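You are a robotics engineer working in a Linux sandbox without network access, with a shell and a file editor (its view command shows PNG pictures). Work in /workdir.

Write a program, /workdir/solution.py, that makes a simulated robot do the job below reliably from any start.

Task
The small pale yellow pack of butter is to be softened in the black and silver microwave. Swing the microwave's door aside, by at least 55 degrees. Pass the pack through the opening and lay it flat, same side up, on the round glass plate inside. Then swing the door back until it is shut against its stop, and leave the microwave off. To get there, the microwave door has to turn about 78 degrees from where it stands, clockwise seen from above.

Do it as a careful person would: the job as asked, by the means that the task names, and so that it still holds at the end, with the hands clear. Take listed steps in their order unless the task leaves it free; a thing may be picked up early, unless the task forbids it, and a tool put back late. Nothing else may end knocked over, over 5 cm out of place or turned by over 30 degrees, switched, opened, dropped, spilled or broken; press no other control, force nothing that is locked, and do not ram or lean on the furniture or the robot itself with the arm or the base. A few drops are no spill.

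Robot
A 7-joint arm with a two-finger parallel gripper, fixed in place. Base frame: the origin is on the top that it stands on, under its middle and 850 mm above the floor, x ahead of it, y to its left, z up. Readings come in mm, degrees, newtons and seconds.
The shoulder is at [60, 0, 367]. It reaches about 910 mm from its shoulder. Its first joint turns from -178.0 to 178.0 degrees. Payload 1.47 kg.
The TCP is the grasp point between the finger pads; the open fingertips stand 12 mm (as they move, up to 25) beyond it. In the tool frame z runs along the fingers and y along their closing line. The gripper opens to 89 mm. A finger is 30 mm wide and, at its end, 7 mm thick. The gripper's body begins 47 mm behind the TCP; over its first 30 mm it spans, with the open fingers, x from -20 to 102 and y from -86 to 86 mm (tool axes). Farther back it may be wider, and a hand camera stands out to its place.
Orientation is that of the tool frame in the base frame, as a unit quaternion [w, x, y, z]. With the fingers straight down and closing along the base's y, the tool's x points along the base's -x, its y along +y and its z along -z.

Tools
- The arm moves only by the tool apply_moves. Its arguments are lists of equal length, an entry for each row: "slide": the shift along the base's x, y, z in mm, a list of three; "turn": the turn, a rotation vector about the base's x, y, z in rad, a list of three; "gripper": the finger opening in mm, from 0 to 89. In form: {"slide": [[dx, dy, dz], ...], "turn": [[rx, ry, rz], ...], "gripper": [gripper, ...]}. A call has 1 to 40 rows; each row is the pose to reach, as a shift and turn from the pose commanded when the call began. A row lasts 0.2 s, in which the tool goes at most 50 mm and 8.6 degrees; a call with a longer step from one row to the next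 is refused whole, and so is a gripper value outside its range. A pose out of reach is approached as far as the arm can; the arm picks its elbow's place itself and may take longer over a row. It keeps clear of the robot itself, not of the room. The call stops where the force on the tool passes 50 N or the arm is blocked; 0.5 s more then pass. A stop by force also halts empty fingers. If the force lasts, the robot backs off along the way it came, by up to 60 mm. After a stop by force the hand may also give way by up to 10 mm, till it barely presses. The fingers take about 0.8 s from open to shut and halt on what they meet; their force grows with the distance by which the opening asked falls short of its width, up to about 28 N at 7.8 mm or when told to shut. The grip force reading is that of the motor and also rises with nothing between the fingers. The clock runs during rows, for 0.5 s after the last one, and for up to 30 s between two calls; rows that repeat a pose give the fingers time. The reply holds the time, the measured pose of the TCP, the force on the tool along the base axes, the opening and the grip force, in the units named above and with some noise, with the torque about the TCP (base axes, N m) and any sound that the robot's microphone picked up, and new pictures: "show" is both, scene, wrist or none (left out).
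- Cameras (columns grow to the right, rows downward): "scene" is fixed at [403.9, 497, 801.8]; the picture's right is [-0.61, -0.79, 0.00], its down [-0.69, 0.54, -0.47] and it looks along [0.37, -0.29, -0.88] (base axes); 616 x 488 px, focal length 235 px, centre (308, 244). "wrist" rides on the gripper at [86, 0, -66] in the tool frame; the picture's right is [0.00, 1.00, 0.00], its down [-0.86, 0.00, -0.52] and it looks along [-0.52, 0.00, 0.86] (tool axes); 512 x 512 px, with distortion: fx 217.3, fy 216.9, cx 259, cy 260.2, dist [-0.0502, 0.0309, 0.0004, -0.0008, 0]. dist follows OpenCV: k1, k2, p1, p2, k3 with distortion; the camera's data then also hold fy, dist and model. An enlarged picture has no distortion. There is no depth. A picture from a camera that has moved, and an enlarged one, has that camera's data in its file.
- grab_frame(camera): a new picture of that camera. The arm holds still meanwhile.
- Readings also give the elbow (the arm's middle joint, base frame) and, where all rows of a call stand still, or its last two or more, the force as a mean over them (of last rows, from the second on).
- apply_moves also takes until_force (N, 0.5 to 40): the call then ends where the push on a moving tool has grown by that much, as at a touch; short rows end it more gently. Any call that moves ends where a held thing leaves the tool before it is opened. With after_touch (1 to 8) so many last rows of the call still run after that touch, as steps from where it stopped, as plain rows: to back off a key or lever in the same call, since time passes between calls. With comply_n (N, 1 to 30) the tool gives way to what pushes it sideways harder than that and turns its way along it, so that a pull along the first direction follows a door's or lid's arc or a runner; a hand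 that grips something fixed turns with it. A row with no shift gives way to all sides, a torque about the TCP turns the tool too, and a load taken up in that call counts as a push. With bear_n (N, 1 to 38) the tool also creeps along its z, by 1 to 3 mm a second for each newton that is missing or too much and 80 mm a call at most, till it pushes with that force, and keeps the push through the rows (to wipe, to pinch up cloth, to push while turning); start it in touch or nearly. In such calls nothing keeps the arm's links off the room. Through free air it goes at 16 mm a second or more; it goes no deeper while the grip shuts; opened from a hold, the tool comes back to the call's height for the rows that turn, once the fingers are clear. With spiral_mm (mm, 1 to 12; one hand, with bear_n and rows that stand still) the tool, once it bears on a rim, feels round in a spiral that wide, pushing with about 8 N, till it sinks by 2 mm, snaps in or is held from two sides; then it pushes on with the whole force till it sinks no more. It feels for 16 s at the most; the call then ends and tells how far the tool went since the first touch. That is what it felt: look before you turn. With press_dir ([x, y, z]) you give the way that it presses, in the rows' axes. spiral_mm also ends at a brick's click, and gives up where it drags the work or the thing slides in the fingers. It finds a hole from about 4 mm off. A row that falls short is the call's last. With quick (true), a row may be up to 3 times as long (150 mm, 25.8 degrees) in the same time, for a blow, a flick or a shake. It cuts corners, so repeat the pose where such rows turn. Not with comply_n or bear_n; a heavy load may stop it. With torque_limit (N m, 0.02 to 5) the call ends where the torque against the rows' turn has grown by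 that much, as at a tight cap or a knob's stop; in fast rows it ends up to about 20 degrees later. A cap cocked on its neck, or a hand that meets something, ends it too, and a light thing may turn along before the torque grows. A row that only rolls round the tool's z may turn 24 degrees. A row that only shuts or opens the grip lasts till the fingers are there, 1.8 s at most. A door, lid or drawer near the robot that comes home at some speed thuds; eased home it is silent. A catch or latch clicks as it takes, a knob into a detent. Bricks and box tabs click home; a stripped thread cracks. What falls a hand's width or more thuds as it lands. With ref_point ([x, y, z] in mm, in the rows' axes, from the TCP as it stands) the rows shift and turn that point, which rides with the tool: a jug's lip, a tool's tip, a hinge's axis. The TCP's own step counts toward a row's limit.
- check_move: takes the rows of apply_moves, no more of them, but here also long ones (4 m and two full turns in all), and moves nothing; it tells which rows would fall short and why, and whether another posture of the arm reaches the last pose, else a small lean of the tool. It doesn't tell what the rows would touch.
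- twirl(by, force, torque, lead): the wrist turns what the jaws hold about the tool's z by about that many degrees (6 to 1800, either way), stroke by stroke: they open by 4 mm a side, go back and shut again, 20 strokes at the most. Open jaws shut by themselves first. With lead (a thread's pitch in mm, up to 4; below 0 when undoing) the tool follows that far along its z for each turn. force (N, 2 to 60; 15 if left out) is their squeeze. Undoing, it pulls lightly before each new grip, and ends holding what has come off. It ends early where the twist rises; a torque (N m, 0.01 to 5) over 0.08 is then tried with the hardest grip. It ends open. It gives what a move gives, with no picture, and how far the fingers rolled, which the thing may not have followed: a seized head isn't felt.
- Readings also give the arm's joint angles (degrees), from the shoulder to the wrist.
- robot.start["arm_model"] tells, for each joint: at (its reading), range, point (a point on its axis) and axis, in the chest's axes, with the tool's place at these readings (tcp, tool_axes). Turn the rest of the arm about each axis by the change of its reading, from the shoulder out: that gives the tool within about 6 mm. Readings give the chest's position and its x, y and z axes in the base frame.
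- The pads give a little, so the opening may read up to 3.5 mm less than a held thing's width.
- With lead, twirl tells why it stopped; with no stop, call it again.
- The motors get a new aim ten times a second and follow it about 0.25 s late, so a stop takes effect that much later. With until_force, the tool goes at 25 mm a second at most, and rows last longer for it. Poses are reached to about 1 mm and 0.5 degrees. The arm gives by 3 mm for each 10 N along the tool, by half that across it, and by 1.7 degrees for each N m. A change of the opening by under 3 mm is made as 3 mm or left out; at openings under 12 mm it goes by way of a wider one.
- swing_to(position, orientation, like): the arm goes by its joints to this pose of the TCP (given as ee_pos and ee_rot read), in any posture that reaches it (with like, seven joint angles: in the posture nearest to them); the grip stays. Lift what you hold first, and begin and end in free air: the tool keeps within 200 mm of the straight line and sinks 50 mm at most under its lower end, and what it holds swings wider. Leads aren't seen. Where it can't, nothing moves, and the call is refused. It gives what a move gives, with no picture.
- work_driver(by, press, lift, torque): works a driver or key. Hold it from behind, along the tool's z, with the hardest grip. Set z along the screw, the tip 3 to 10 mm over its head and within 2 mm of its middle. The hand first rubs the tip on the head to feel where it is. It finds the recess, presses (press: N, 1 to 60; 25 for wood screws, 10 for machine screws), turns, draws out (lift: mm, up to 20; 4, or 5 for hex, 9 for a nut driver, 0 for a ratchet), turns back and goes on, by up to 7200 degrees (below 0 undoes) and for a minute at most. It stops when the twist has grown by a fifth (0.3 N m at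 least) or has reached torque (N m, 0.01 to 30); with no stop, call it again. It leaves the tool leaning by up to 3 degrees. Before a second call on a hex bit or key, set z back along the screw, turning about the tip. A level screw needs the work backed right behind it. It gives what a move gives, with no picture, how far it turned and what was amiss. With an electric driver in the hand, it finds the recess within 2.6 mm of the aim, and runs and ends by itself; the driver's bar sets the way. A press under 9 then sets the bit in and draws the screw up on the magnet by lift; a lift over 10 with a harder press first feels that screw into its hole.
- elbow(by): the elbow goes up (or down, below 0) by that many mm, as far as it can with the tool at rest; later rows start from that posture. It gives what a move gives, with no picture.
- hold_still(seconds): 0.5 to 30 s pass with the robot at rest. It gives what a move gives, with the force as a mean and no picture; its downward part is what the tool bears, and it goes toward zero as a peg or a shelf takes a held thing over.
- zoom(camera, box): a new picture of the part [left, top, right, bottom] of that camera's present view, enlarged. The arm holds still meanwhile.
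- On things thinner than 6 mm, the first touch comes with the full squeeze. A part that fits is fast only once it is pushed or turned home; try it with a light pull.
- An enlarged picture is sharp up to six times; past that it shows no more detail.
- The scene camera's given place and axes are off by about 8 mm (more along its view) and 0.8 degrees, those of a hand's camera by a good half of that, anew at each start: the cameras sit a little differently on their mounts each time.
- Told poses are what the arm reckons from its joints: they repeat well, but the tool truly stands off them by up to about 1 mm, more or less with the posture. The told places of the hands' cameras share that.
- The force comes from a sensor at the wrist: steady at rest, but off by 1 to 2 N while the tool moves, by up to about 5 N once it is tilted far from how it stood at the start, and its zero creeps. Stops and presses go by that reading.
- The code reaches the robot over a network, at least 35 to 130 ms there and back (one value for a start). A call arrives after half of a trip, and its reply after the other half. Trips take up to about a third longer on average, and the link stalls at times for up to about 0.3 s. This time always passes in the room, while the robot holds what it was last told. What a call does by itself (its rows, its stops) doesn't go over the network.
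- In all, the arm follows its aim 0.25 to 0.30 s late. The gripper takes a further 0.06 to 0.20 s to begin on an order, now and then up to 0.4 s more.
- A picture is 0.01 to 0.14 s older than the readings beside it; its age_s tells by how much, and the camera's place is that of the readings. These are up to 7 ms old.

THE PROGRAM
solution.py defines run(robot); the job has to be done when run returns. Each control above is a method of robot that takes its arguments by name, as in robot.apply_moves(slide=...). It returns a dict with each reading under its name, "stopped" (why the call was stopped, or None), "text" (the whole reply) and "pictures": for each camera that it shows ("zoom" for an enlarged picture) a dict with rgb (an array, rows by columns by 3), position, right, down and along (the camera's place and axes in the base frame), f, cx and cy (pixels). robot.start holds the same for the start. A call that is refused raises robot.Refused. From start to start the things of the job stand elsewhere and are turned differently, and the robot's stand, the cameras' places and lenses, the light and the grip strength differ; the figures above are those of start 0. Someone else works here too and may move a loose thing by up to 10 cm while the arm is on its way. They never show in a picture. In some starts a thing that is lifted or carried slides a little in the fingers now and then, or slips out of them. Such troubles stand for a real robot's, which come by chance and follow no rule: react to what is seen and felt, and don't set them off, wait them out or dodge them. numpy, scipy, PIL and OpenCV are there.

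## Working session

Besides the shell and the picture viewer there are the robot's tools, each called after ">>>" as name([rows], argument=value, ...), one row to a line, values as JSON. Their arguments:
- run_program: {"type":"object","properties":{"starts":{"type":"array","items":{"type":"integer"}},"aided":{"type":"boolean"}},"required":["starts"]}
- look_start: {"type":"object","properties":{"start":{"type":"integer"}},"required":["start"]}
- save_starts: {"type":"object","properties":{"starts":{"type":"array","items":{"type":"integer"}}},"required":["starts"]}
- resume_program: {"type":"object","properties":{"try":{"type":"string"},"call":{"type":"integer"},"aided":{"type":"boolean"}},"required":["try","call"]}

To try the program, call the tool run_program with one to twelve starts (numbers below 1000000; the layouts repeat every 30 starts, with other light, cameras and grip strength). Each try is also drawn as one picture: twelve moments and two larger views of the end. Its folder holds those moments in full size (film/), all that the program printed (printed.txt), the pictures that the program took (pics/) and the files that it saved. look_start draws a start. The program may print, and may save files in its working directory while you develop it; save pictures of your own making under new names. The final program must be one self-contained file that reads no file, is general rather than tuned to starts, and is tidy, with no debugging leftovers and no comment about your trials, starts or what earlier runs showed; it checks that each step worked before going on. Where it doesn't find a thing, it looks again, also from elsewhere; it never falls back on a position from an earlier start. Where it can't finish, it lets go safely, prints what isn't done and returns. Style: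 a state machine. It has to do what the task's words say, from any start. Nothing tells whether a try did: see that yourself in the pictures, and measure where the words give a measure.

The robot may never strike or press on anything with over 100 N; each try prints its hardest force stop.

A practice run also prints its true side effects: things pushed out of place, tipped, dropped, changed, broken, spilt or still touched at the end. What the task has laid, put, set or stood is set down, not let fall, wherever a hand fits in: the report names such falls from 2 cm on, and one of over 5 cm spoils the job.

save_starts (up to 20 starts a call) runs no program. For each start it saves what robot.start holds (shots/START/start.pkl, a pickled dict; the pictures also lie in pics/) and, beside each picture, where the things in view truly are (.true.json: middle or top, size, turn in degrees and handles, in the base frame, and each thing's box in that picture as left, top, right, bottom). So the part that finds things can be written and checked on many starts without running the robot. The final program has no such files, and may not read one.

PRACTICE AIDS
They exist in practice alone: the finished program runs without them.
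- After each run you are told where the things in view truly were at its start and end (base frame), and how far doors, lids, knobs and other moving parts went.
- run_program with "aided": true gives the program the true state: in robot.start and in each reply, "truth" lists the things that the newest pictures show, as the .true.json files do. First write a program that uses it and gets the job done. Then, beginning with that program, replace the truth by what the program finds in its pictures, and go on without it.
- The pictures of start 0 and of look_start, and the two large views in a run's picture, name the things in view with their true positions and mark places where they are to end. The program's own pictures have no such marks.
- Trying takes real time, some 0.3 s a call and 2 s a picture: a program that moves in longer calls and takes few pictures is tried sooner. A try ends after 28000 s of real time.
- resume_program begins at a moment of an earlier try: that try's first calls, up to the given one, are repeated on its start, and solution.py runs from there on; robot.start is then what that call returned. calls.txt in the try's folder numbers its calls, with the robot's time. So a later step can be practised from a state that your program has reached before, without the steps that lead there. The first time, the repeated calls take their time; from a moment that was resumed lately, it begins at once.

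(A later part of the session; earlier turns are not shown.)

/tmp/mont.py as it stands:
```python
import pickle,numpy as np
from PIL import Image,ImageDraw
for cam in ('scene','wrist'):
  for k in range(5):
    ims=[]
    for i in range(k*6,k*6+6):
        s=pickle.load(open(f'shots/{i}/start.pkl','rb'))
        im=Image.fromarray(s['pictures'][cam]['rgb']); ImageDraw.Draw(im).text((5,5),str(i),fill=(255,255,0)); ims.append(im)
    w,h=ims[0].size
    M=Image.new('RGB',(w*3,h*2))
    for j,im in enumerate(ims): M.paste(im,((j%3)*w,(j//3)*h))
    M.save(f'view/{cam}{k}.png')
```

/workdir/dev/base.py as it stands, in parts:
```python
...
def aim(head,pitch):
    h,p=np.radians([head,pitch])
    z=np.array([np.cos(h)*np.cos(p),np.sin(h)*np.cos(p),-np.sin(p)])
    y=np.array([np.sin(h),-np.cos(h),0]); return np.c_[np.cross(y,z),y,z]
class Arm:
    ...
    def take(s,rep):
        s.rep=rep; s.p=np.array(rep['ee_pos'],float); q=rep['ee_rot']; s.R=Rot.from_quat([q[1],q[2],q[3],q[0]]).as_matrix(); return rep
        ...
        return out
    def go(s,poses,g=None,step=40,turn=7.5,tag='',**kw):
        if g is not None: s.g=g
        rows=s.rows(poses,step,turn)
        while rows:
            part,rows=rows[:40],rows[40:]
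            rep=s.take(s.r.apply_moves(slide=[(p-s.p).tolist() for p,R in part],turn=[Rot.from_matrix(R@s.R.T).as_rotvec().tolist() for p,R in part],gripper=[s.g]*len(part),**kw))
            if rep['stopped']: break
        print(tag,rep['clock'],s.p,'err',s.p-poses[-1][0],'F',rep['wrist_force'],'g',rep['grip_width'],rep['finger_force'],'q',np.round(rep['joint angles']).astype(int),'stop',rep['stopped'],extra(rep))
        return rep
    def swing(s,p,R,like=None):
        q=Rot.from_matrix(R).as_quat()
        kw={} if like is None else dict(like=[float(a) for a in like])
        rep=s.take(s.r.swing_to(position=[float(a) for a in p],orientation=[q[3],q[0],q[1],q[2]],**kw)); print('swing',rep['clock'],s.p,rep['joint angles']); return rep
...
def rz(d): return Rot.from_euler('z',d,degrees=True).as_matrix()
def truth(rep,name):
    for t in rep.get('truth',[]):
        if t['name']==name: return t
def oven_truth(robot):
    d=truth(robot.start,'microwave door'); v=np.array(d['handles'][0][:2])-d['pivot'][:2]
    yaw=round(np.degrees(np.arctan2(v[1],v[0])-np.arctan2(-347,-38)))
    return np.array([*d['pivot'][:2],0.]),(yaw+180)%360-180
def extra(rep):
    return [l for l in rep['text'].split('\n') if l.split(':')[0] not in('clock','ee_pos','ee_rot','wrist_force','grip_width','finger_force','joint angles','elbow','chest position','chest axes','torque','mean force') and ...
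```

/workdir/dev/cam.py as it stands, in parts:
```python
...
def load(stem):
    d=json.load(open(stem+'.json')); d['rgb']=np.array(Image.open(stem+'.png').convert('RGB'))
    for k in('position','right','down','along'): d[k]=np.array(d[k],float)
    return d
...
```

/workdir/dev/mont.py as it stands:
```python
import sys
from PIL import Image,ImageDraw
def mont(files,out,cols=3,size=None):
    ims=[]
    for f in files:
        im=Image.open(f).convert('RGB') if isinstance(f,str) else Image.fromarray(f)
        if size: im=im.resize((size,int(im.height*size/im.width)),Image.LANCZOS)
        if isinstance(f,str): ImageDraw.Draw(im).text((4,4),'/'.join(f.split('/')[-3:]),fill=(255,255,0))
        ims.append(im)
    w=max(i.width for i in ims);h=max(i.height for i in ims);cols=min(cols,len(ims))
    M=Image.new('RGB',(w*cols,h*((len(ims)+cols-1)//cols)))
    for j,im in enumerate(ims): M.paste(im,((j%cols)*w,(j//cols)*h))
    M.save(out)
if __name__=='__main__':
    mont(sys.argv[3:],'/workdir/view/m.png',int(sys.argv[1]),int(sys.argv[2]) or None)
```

View /workdir/view/m.png

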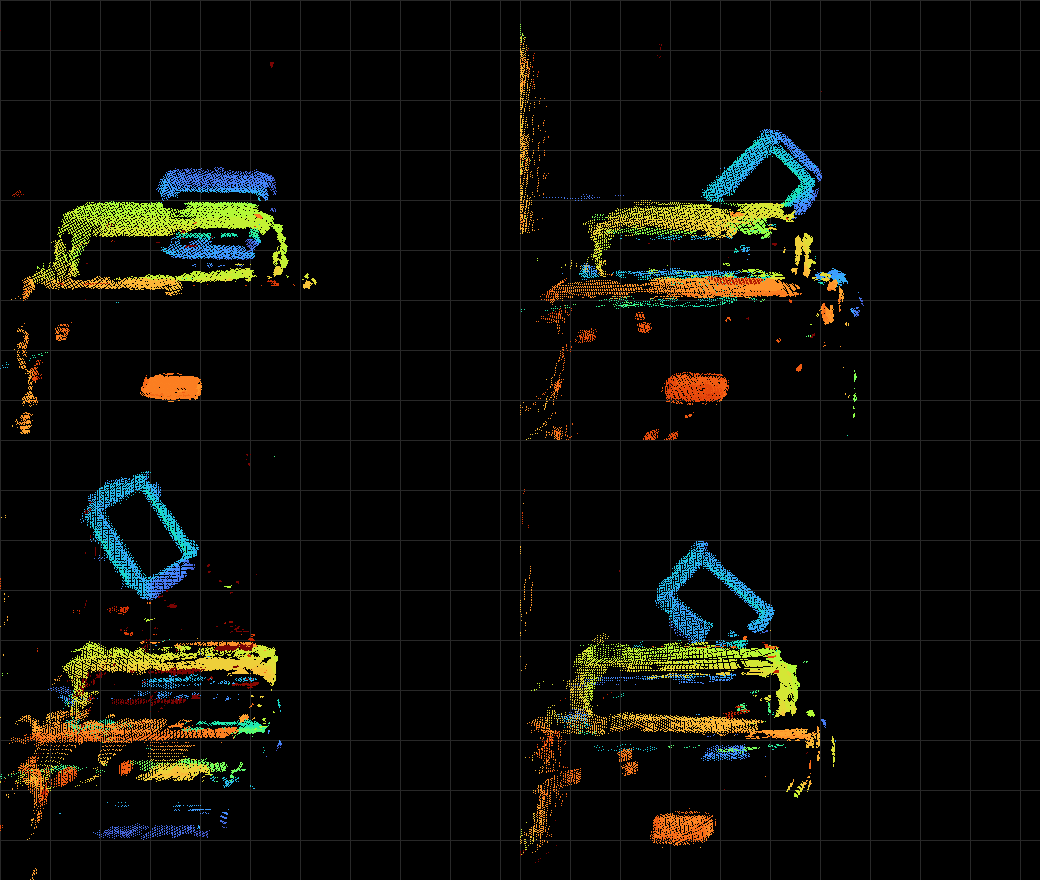

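```bash
cd /workdir; python3 - <<'E'
s=open('dev/base.py').read()
s=s.replace("tag='',**kw):","tag='',touch=False,**kw):")
s=s.replace("'stop',rep['stopped'],extra(rep))\n","'STOP' if rep['stopped'] else '',[e[:60] for e in extra(rep) if not e.startswith('stopped in')])\n        if rep['stopped'] and not touch: raise SystemExit(rep['stopped'])\n")
open('dev/base.py','w').write(s)
E
cat dev/base.py > solution.py; cat >> solution.py <<'E'
def run(robot):
    a=Arm(robot)
    H,yaw=np.array([917.,-79,0]),-45
    W=lambda x,y,z:H+rz(yaw)@np.array([x-654,y-593,z],float)
    L=lambda p:rz(-yaw)@(np.array(p)-H)+[654,593,0]
    az=lambda p:np.degrees(np.arctan2(p[1],p[0]-60))
    def hp(th,back=0,up=0): return H+rz(yaw-th)@np.array([-38-back,-347,227+up]),aim(yaw-th,70)
    def butter(tag):
        b=truth(robot.grab_frame(camera='wrist'),'butter pack') or truth(robot.grab_frame(camera='scene'),'butter pack')
        print(tag,'BUTTER',b and (L(b['centre']),b['yaw']-yaw,b['tilt'])); return b
    b=butter('before')
    R=aim(yaw-90,42)@rz(-90); print(rz(-yaw)@R[:,0]); c=L(b['centre']); tip=W(c[0],-60,44); p=tip-24*R[:,2]
    back=rz(yaw)@[0,1,0]
    a.go([(p+80*back+[0,0,100],R),(p+60*back+[0,0,25],R)],g=0,show='wrist')
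    a.go([(p+[0,0,6],R)],step=10,until_force=5,show='wrist')
    a.go([(p-[0,0,10],R)],step=2,until_force=4,touch=True)
    a.go([(a.p+90*back,R)],step=6,bear_n=7,press_dir=[0,0,-1],tag='drag',show='wrist')
    a.go([(a.p+[0,0,100],R),(W(420,60,300),aim(yaw+10,80))],g=89)
    b=butter('dragged')
    assert L(b['centre'])[1]>10
    h=(b['yaw']-yaw+30)%180-30+yaw; c=np.array(b['centre']);c[2]=28
    R=aim(h,90)
    a.go([(c+[0,0,120],R)]); b=butter('above'); c=np.array(b['centre']);c[2]=28
    a.go([(c+[0,0,120],R),(c+[0,0,40],R)])
    a.go([(c,R)],step=10,until_force=8)
    a.go([(c,R)],g=57,show='wrist')
    a.go([(c+[0,0,10],R),(W(520,30,38),R),(W(520,30,38),aim(yaw+90,90)),(W(560,90,38),aim(yaw+90,90)),(W(560,300,38),aim(yaw+90,90))],step=25,show='wrist')
    S=W(575,350,38);h=az(S);R=aim(h,90)
    a.go([(S,R)],step=25)
    a.go([(S-[0,0,20],R)],step=2,until_force=4,tag='set',touch=True)
    a.go([(a.p,R)],g=89); b=butter('staged')
    u=np.array([np.cos(np.radians(h)),np.sin(np.radians(h)),0]); G=S-22*u;G[2]=31
    a.go([(G-40*u+[0,0,50],aim(h,60))],show='wrist')
    a.go([(G-40*u+[0,0,50],aim(h,33))],show='wrist')
    R=aim(h,33)
    a.go([(G,R)],step=10,until_force=8)
    a.go([(G,R)],g=57,show='wrist')
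    P=W(848,398,52+31+15);v=P-[60,0,0];v[2]=0;d=np.linalg.norm(v);v/=d
    T=np.array([60,0,0])+v*min(d-22,845);T[2]=P[2];R2=aim(az(T),33);print('T',L(T))
    a.go([(G+[0,0,67],R),(W(600,L(T)[1],T[2]),R2)],step=20,show='wrist')
    a.go([(T,R2)],step=15,show='wrist',tag='in')
    a.go([(T-[0,0,25],R2)],step=2,until_force=4,tag='lay',touch=True)
    a.go([(a.p,a.R)],g=89,show='wrist')
    a.go([(T-60*v+[0,0,10],R2),(W(570,L(T)[1]-20,130),R2)],step=15)
    b=butter('laid')
    a.go([(W(480,300,200),aim(az(W(480,300,200)),50)),(W(430,300,380),aim(az(W(430,300,200)),80))],g=45)
    a.go([hp(77,0,95)])
    a.go([hp(77,0,30)])
    a.go([hp(77)],step=10,until_force=8)
    a.go([hp(77)],g=0,comply_n=3)
    a.go([hp(t) for t in np.arange(75,3,-2)],tag='close')
    a.go([hp(-1.5)],step=2,until_force=20,tag='home',touch=True)
    a.go([(a.p,a.R)],g=45)
    a.go([hp(0,100,60)],show='wrist')
E
```

```text
(no output)
```

>>> resume_program(try="runs/006_start21", call=9, aided=true)

```text
start 21: the program crashed; ended at 45 s after 11 calls; force stops 0; side effects: grill lid is still touched; picture: runs/008_start21/film.png
truly, at the start (base frame, mm): microwave door middle [795.0, -221.0, 151.0], turned to 0.0 degrees (shut 0.0, open 100.0); butter pack middle [248.0, -342.0, 20.0], turned 133.0 degrees; microwave time dial middle [604.0, -376.0, 157.0], turned to -0.0 degrees (shut 0.0, open 330.0); microwave start button middle [595.0, -398.0, 49.0], slid to -0.0 (shut 0.0, open 2.0); sandwich press plate middle [97.0, -426.0, 93.0], turned to -0.0 degrees (shut 0.0, open 100.0); microwave stop button middle [626.0, -367.0, 49.0], slid to -0.0 (shut 0.0, open 2.0)
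truly, at the end (base frame, mm): microwave door middle [751.0, 8.0, 151.0], turned to 76.8 degrees (shut 0.0, open 100.0); butter pack middle [305.0, -284.0, 20.0], turned 133.0 degrees; microwave plate top [916.0, -354.0, 52.0], turned -135.0 degrees; sandwich press plate middle [97.0, -426.0, 93.0], turned to -0.0 degrees (shut 0.0, open 100.0); sandwich press middle [81.0, -443.0, 34.0], turned 135.0 degrees; microwave time dial middle [604.0, -376.0, 157.0], turned to -0.0 degrees (shut 0.0, open 330.0); sage pot middle [-85.0, -283.0, 98.0], turned 135.0 degrees
truly, parts that move: microwave door turns from 0 (shut) to 100 (open) degrees: 0 at the start, 0 to 76.8 on the way, 76.8 at the end; microwave time dial turns from 0 (shut) to 330 (open) degrees: -0 at the start, -0 to -0 on the way, -0 at the end; microwave start button slides from 0 (shut) to 2 (open) mm: -0 at the start, -0 to -0 on the way, -0 at the end; sandwich press plate turns from 0 (shut) to 100 (open) degrees: -0 at the start, -0 to -0 on the way, -0 at the end; microwave stop button slides from 0 (shut) to 2 (open) mm: -0 at the start, -0 to -0 on the way, -0 at the end; microwave turntable turns from 0 (shut) to 90 (open) degrees: 0 at the start, 0 to 0 on the way, 0 at the end; odds unit top drawer slides from 0 (shut) to 410 (open) mm: 0 at the start, 0 to 0 on the way, 0 at the end; rice cooker heat dial turns from 210 (shut) to 0 (open) degrees: 210 at the start, 210 to 210 on the way, 210 at the end
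before BUTTER (array([366.9, -66. ,  20. ]), 178.0, 0)
[ 1. -0.  0.]
 27.8 [ 308.2 -283.6   85.4] err [ 0.9 -0.9  0.3] F [0.0, 0.3, 0.0] g 0.0 22.8 q [-21  28  -6 134 -56  53  67]  []
 30.9 [ 263.7 -324.9   66. ] err [-1.2  0.2 -0.1] F [-0.2, 0.5, 0.2] g 0.0 23.0 q [-24  30 -12 136 -65  47  69]  []
 32.7 [ 264.8 -324.6   60. ] err [-0.1  0.5  9.9] F [0.0, 0.2, 0.1] g 0.0 23.2 q [-24  31 -12 136 -65  46  70] STOP []
drag 36.3 [ 327.9 -262.    59.4] err [-0.5 -1.  -0.6] F [-1.7, -2.1, 6.6] g 0.0 22.7 q [-18  33  -5 130 -54  54  70]  []
 39.1 [ 375.1 -289.7  298.9] err [ 0.5  0.7 -1.1] F [-0.1, -0.1, -0.2] g 88.8 0.0 q [-23 -14 -20 138  -4  45  -6]  []
dragged BUTTER (array([366.2,  15.3,  20. ]), 178.0, 0)
 41.5 [ 305.7 -283.2  148.1] err [0.7 0.8 0.1] F [0.0, 0.1, -0.1] g 88.8 0.1 q [-26   3 -23 148   1  29  -3]  []
above BUTTER (array([366.2,  15.3,  20. ]), 178.0, 0)
 42.8 [ 304.8 -284.    67.2] err [-0.2  0.  -0.8] F [-0.3, 0.0, 0.0] g 88.8 0.1 q [-31  19 -15 147  19  16 -16]  []
 45.2 [ 306.6 -282.9   32.6] err [1.6 1.1 4.6] F [2.6, 3.6, 2.5] g 88.5 0.0 q [-33  27 -10 146  23   8 -18] STOP []
stopped in row 4: the force on the tool changed by as much as was asked; the commanded pose now lies on the row's line, as far along as the tool got
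```

```bash
cd /workdir; sed -i 's/a.p+90\*back/a.p+120*back/' solution.py
```

```text
(no output)
```

>>> resume_program(try="runs/006_start21", call=9, aided=true)

```text
start 21: the program ran to its end; ended at 107 s after 36 calls; force stops 0; side effects: none; picture: runs/009_start21/film.png
truly, at the start (base frame, mm): microwave door middle [795.0, -221.0, 151.0], turned to 0.0 degrees (shut 0.0, open 100.0); butter pack middle [248.0, -342.0, 20.0], turned 133.0 degrees; microwave time dial middle [604.0, -376.0, 157.0], turned to -0.0 degrees (shut 0.0, open 330.0); microwave start button middle [595.0, -398.0, 49.0], slid to -0.0 (shut 0.0, open 2.0); sandwich press plate middle [97.0, -426.0, 93.0], turned to -0.0 degrees (shut 0.0, open 100.0); microwave stop button middle [626.0, -367.0, 49.0], slid to -0.0 (shut 0.0, open 2.0)
truly, at the end (base frame, mm): microwave door middle [789.0, -215.0, 151.0], turned to 2.6 degrees (shut 0.0, open 100.0); microwave time dial middle [604.0, -376.0, 157.0], turned to -0.0 degrees (shut 0.0, open 330.0); microwave stop button middle [626.0, -367.0, 49.0], slid to -0.0 (shut 0.0, open 2.0); microwave start button middle [595.0, -398.0, 49.0], slid to -0.0 (shut 0.0, open 2.0); microwave turntable middle [916.0, -354.0, 49.0], turned to -0.1 degrees (shut 0.0, open 90.0)
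truly, parts that move: microwave door turns from 0 (shut) to 100 (open) degrees: 0 at the start, 0 to 76.9 on the way, 2.6 at the end; microwave time dial turns from 0 (shut) to 330 (open) degrees: -0 at the start, -0 to -0 on the way, -0 at the end; microwave start button slides from 0 (shut) to 2 (open) mm: -0 at the start, -0 to -0 on the way, -0 at the end; sandwich press plate turns from 0 (shut) to 100 (open) degrees: -0 at the start, -0 to -0 on the way, -0 at the end; microwave stop button slides from 0 (shut) to 2 (open) mm: -0 at the start, -0 to -0 on the way, -0 at the end; rice cooker heat dial turns from 210 (shut) to 0 (open) degrees: 210 at the start, 210 to 210 on the way, 210 at the end; sandwich press switch turns from -7 (shut) to 7 (open) degrees: -7 at the start, -7 to -7 on the way, -7 at the end; odds unit top drawer slides from 0 (shut) to 410 (open) mm: 0 at the start, 0 to 0 on the way, 0 at the end
3   6  47  -3]  []
set 59.3 [ 689.  -194.9   28. ] err [-0.3  0.1 10. ] F [0.1, 0.0, -1.8] g 62.8 16.9 q [-14  62  -5  73   6  46  -3] STOP []
 61.4 [ 688.6 -194.1   28.3] err [-0.4  0.8  0.3] F [0.2, -0.1, 0.0] g 88.8 0.2 q [-14  62  -5  72   6  46  -3]  []
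staged BUTTER (array([574.1, 349. ,  20. ]), 208.0, 0)
 63.1 [ 630.3 -176.1   80.5] err [ 0.2  0.5 -0.5] F [-0.4, -0.1, -0.1] g 88.8 0.1 q [-17  40   1 122   9 -12  -8]  []
 64.5 [ 630.3 -176.6   80.5] err [ 0.2  0.  -0.5] F [0.1, 0.1, 0.2] g 88.8 0.1 q [-23  55   6 125   1 -57  -6]  []
 67.6 [ 668.6 -189.2   31.6] err [ 0.3 -0.7  0.6] F [0.2, 0.0, -0.4] g 88.8 0.1 q [-22  66   6 110   1 -54  -6]  []
 68.9 [ 667.6 -188.2   31.3] err [-0.7  0.3  0.3] F [-1.3, 0.3, 3.6] g 62.8 16.5 q [-22  66   6 110   1 -54  -6]  []
T [772.6 366.7  98. ]
 70.9 [ 719.2 -199.9   96.9] err [ 0.4  0.9 -1.1] F [0.0, -0.2, -2.9] g 62.8 16.1 q [-16  58   4 106  13 -41  -8]  []
in 74.0 [ 839.8 -323.6   98.5] err [-1.1 -0.7  0.5] F [-0.1, -0.2, -2.5] g 62.8 16.2 q [-23  82   2  52   6 -12  -8]  []
lay 76.8 [ 841.5 -323.4   83.2] err [ 0.6 -0.5 10.2] F [0.2, -0.1, -0.8] g 62.8 15.8 q [-22  86   0  47   7 -11  -6] STOP []
 78.0 [ 841.5 -323.4   83.2] err [0. 0. 0.] F [0.1, 0.0, 0.1] g 88.8 0.1 q [-22  86   0  47   7 -11  -6]  []
 81.5 [ 683.1 -193.7  130.2] err [-0.4  0.   0.2] F [0.3, -0.2, -0.2] g 88.8 0.0 q [-18  50   5 118  12 -46  -7]  []
laid BUTTER (array([793.3, 374.5,  72. ]), 202.0, 0)
 84.1 [ 551.1 -127.6  379.9] err [-0.3  0.2 -0.1] F [0.0, 0.2, 0.0] g 45.2 0.0 q [  2  -2 -17 113   0  59   0]  []
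 87.8 [644.  137.  321.4] err [ 1.1 -0.1 -0.6] F [-0.3, 0.5, -0.4] g 45.2 0.1 q [ 24  44 -10  55  -6  97 138]  []
 88.8 [642.4 137.3 257.3] err [-0.5  0.2  0.3] F [0.2, 0.0, 0.5] g 45.2 0.0 q [ 25  43 -10  66  -6  86 140]  []
 90.6 [642.3 137.  226.6] err [-0.6 -0.1 -0.4] F [0.0, 0.2, 0.0] g 45.2 0.1 q [ 25  44 -10  69  -6  82 140]  []
 91.9 [642.7 138.1 227. ] err [-0.2  1.   0. ] F [-1.3, 1.5, 0.0] g 12.0 27.7 q [ 25  45 -10  68  -6  82 140]  []
close 99.7 [ 628.3 -273.9  227. ] err [ 1.5 -1.   0. ] F [1.0, 1.1, 0.1] g 12.0 28.3 q [-15  26 -10 106  -9  31  34]  []
home 103.2 [ 636.8 -285.9  226.9] err [-13.8  18.6  -0.1] F [-4.9, 5.6, 1.9] g 12.0 28.3 q [-19  28  -7 102  -6  33  26] STOP []
 105.9 [ 635.8 -284.6  226.7] err [-1.   1.3 -0.2] F [-0.1, -0.1, -0.2] g 44.8 0.1 q [-19  28  -7 102  -6  33  26]  []
 107.0 [ 575.9 -230.6  286.4] err [ 1.8 -3.8 -0.6] F [-0.2, -0.2, -0.5] g 44.8 0.1 q [-13   9 -10 121 -13  31  33]  []
```

```bash
cd /workdir/runs/009_start21/pics; ls *wrist.png | tr '\n' ' '; python3 /workdir/dev/mont.py 4 400 $(ls *_wrist.png | tail -13 | sed -n '1p;3p;4p;6p;7p;9p;11p;12p')
```

```text
014_wrist.png 015_wrist.png 017_wrist.png 019_wrist.png 022_wrist.png 024_wrist.png 028_wrist.png 029_wrist.png 035_wrist.png 036_wrist.png 037_wrist.png 040_wrist.png 041_wrist.png 042_wrist.png 045_wrist.png 048_wrist.png 060_wrist.png 
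```

View /workdir/view/m.png

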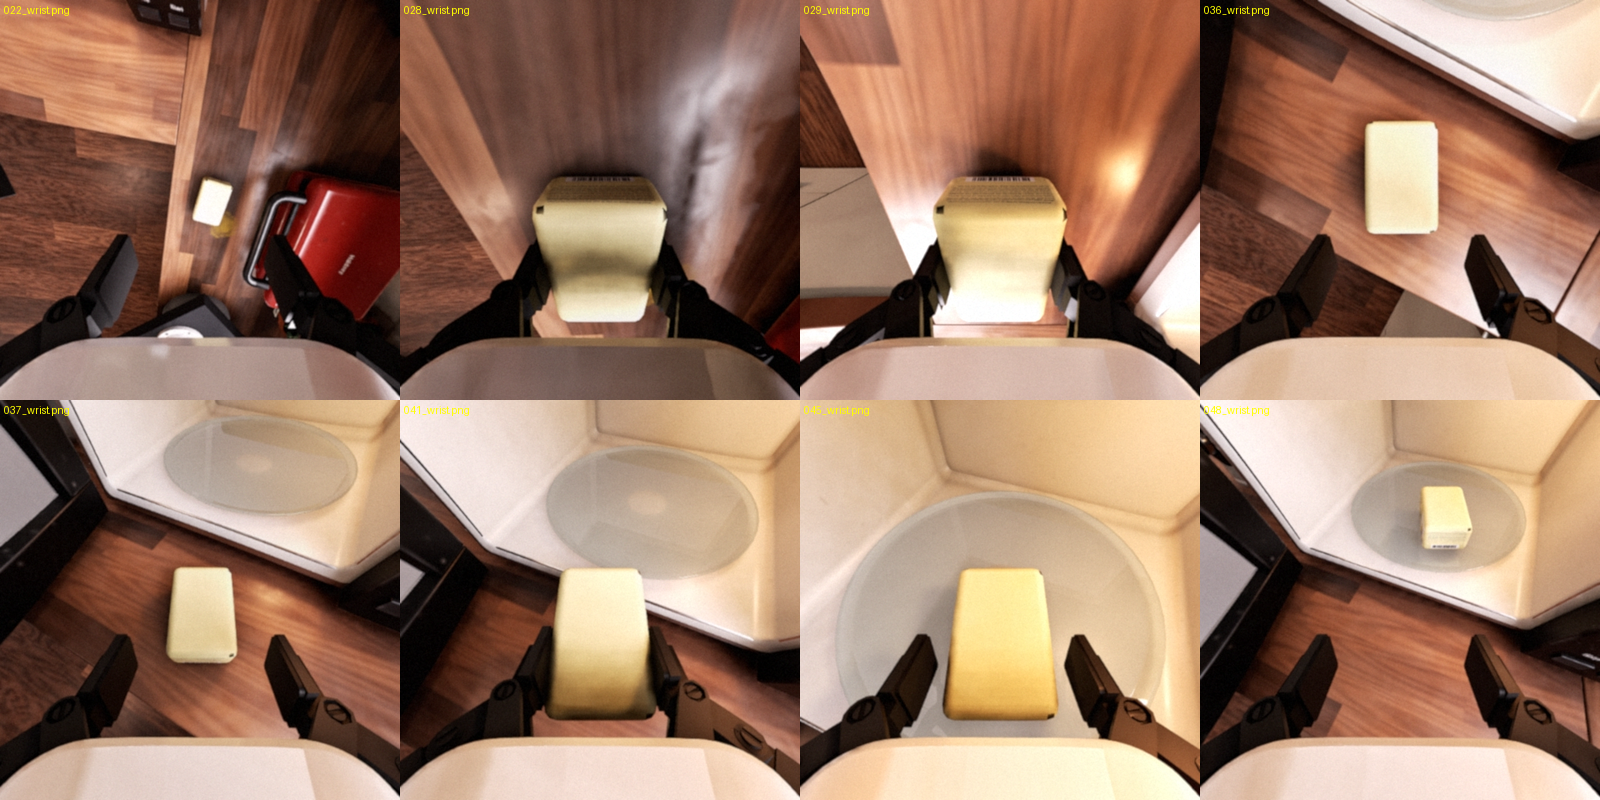

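```bash
cd /workdir; cat > /tmp/a.py <<'E'
import pickle,numpy as np
from scipy.spatial.transform import Rotation as Rot
np.set_printoptions(precision=2,suppress=True)
for i in range(0,30,2):
    s=pickle.load(open(f'shots/{i}/start.pkl','rb'));c=s['pictures']['wrist'];q=s['ee_rot'];R=Rot.from_quat(q[1:]+q[:1]).as_matrix()
    print(i,R.T@(c['position']-s['ee_pos']),R.T@c['along'],c['f'],c['cx'],c['cy'],c['dist'][:2],c['rgb'].shape,s['pictures']['scene']['rgb'].shape,s['pictures']['scene'].get('dist'),s['arm_model']['point'][0],s['chest position'])
E
python3 /tmp/a.py; python3 - <<'E'
import sys;sys.path.insert(0,'/workdir/dev')
from mont import mont
mont([f'/workdir/shots/{i}/pics/000_wrist.png' for i in (7,8,10,14,21,24,26,28)],'/workdir/view/m.png',4,300)
E
```

```text
0 [ 85.37   0.56 -66.47] [-0.52  0.    0.86] 217.3 259.0 260.2 [-0.05  0.03] (512, 512, 3) (488, 616, 3) None [60.0, 0.0, 0.0] [0.2, -0.1, 367.2]
2 [ 87.2   -0.33 -66.6 ] [-0.52 -0.    0.86] 217.3 259.0 260.2 [-0.05  0.03] (512, 512, 3) (488, 616, 3) None [60.0, 0.0, 0.0] [0.0, -0.1, 367.0]
4 [ 85.9   0.6 -66.4] [-0.52  0.    0.86] 217.3 259.0 260.2 [-0.05  0.03] (512, 512, 3) (488, 616, 3) None [60.0, 0.0, 0.0] [-0.1, -0.2, 367.0]
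6 [ 86.67  -0.67 -66.37] [-0.52 -0.    0.86] 217.3 259.0 260.2 [-0.05  0.03] (512, 512, 3) (488, 616, 3) None [60.0, 0.0, 0.0] [0.0, 0.1, 367.0]
8 [ 86.57   1.04 -66.38] [-0.52  0.    0.86] 217.3 259.0 260.2 [-0.05  0.03] (512, 512, 3) (488, 616, 3) None [60.0, 0.0, 0.0] [-0.1, 0.1, 367.1]
10 [ 85.2    0.57 -66.3 ] [-0.52  0.    0.86] 217.3 259.0 260.2 [-0.05  0.03] (512, 512, 3) (488, 616, 3) None [60.0, 0.0, 0.0] [-0.1, 0.1, 366.9]
12 [ 85.6   0.4 -66.3] [-0.52  0.    0.86] 217.3 259.0 260.2 [-0.05  0.03] (512, 512, 3) (488, 616, 3) None [60.0, 0.0, 0.0] [0.1, -0.1, 367.1]
14 [ 87.3   -0.63 -66.2 ] [-0.52 -0.    0.86] 217.3 259.0 260.2 [-0.05  0.03] (512, 512, 3) (488, 616, 3) None [60.0, 0.0, 0.0] [0.1, 0.1, 367.0]
16 [ 87.1  -0.1 -66.3] [-0.52  0.    0.86] 217.3 259.0 260.2 [-0.05  0.03] (512, 512, 3) (488, 616, 3) None [60.0, 0.0, 0.0] [0.0, 0.1, 367.0]
18 [ 85.74  -1.03 -66.43] [-0.52 -0.    0.86] 217.3 259.0 260.2 [-0.05  0.03] (512, 512, 3) (488, 616, 3) None [60.0, 0.0, 0.0] [-0.1, -0.1, 367.1]
20 [ 86.1  -0.6 -66.3] [-0.52  0.    0.86] 217.3 259.0 260.2 [-0.05  0.03] (512, 512, 3) (488, 616, 3) None [60.0, 0.0, 0.0] [0.1, -0.1, 367.1]
22 [ 85.6   -0.23 -66.5 ] [-0.52 -0.    0.86] 217.3 259.0 260.2 [-0.05  0.03] (512, 512, 3) (488, 616, 3) None [60.0, 0.0, 0.0] [0.3, -0.0, 366.8]
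24 [ 87.6  -0.1 -66.4] [-0.52  0.    0.86] 217.3 259.0 260.2 [-0.05  0.03] (512, 512, 3) (488, 616, 3) None [60.0, 0.0, 0.0] [0.0, 0.0, 367.0]
26 [ 86.2    0.87 -66.2 ] [-0.52 -0.    0.86] 217.3 259.0 260.2 [-0.05  0.03] (512, 512, 3) (488, 616, 3) None [60.0, 0.0, 0.0] [0.1, 0.0, 367.1]
28 [ 86.4  -0.7 -66.3] [-0.52 -0.    0.86] 217.3 259.0 260.2 [-0.05  0.03] (512, 512, 3) (488, 616, 3) None [60.0, 0.0, 0.0] [-0.0, 0.0, 367.2]
```

View /workdir/view/m.png

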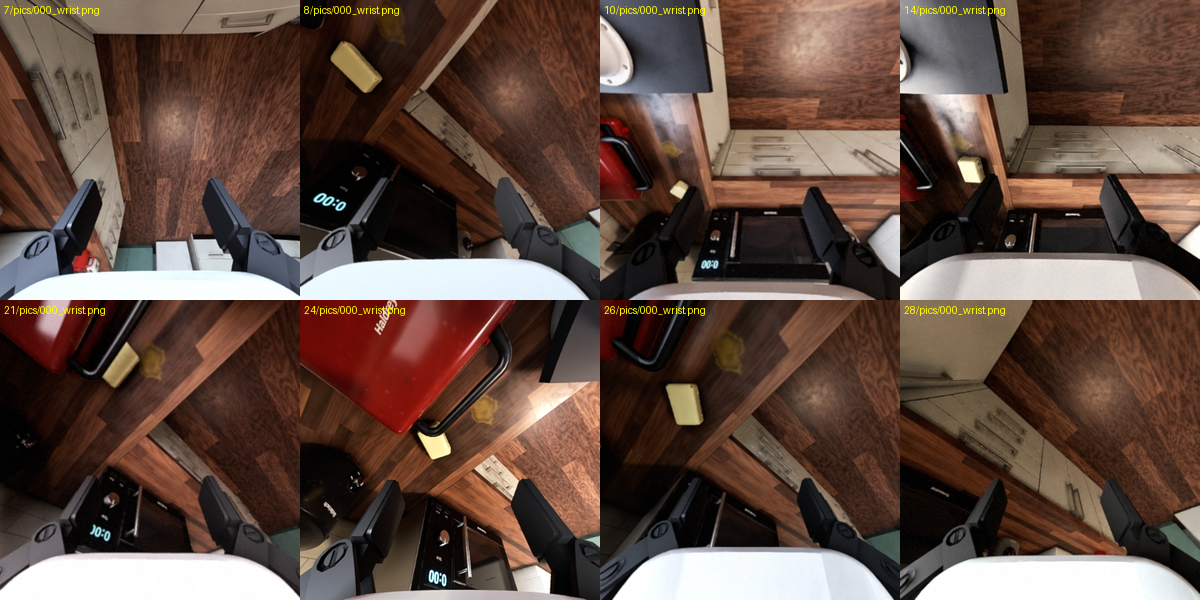

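```bash
cd /workdir; cat dev/base.py > solution.py; cat >> solution.py <<'E'
import pickle,builtins
def run(robot):
    global print
    print=lambda *a,**k:None
    a=Arm(robot)
    H,yaw=oven_truth(robot)
    W=lambda x,y,z:H+rz(yaw)@np.array([x-654,y-593,z],float)
    az=lambda p:np.degrees(np.arctan2(p[1],p[0]-60))
    flip=np.diag([-1.,-1,1]); out={'H':H,'yaw':yaw,'views':{},'start':robot.start['pictures']}
    def shot(n):
        r=robot.grab_frame(camera='wrist'); a.take(r) if 'ee_pos' in r else None; out['views'][n]=dict(r['pictures']['wrist'],p=a.p,R=a.R,truth=r['truth'],q=a.rep['joint angles'],keys=list(r))
    go=a.go
    go([((a.p[0],a.p[1],420),a.R)],g=15)
    z=az(W(654,300,0))+np.random.default_rng(int(abs(a.p[0])*10)).uniform(-25,25)
    p=np.array([60,0,420])+rz(z)@[420,0,0]
    a.swing(p,aim(z-15,62)@flip,like=[z,0,0,120,0,40,-160]); shot('search')
    go([(W(480,290,370),aim(yaw,60)@flip)]); shot('in')
    p=W(470,290,370); a.swing(p,aim(yaw+5,58),like=[az(p),0,0,120,0,50,20]); shot('out')
    go([(W(530,240,320),aim(yaw,70))],g=45); shot('near')
    go([(W(450,200,340),aim(yaw,70))],g=89)
    b=np.array(truth(robot.start,'butter pack')['centre']); out['b']=truth(robot.start,'butter pack')
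    h=az(b); r=np.hypot(b[0]-60,b[1]); rc=np.clip(r,420,470)
    R=aim(h,77+np.degrees(np.arctan2(rc-r,340)))
    for k,(u,v) in enumerate([(40,60),(-40,60),(-40,-40),(40,-40)]):
        c=np.array([60,0,350])+rz(h)@[rc+u,v,0]
        go([(c-R@[86,0,-66],R)]); shot('b%d'%k)
    pickle.dump(out,open('data.pkl','wb'))
E
```

```text
(no output)
```

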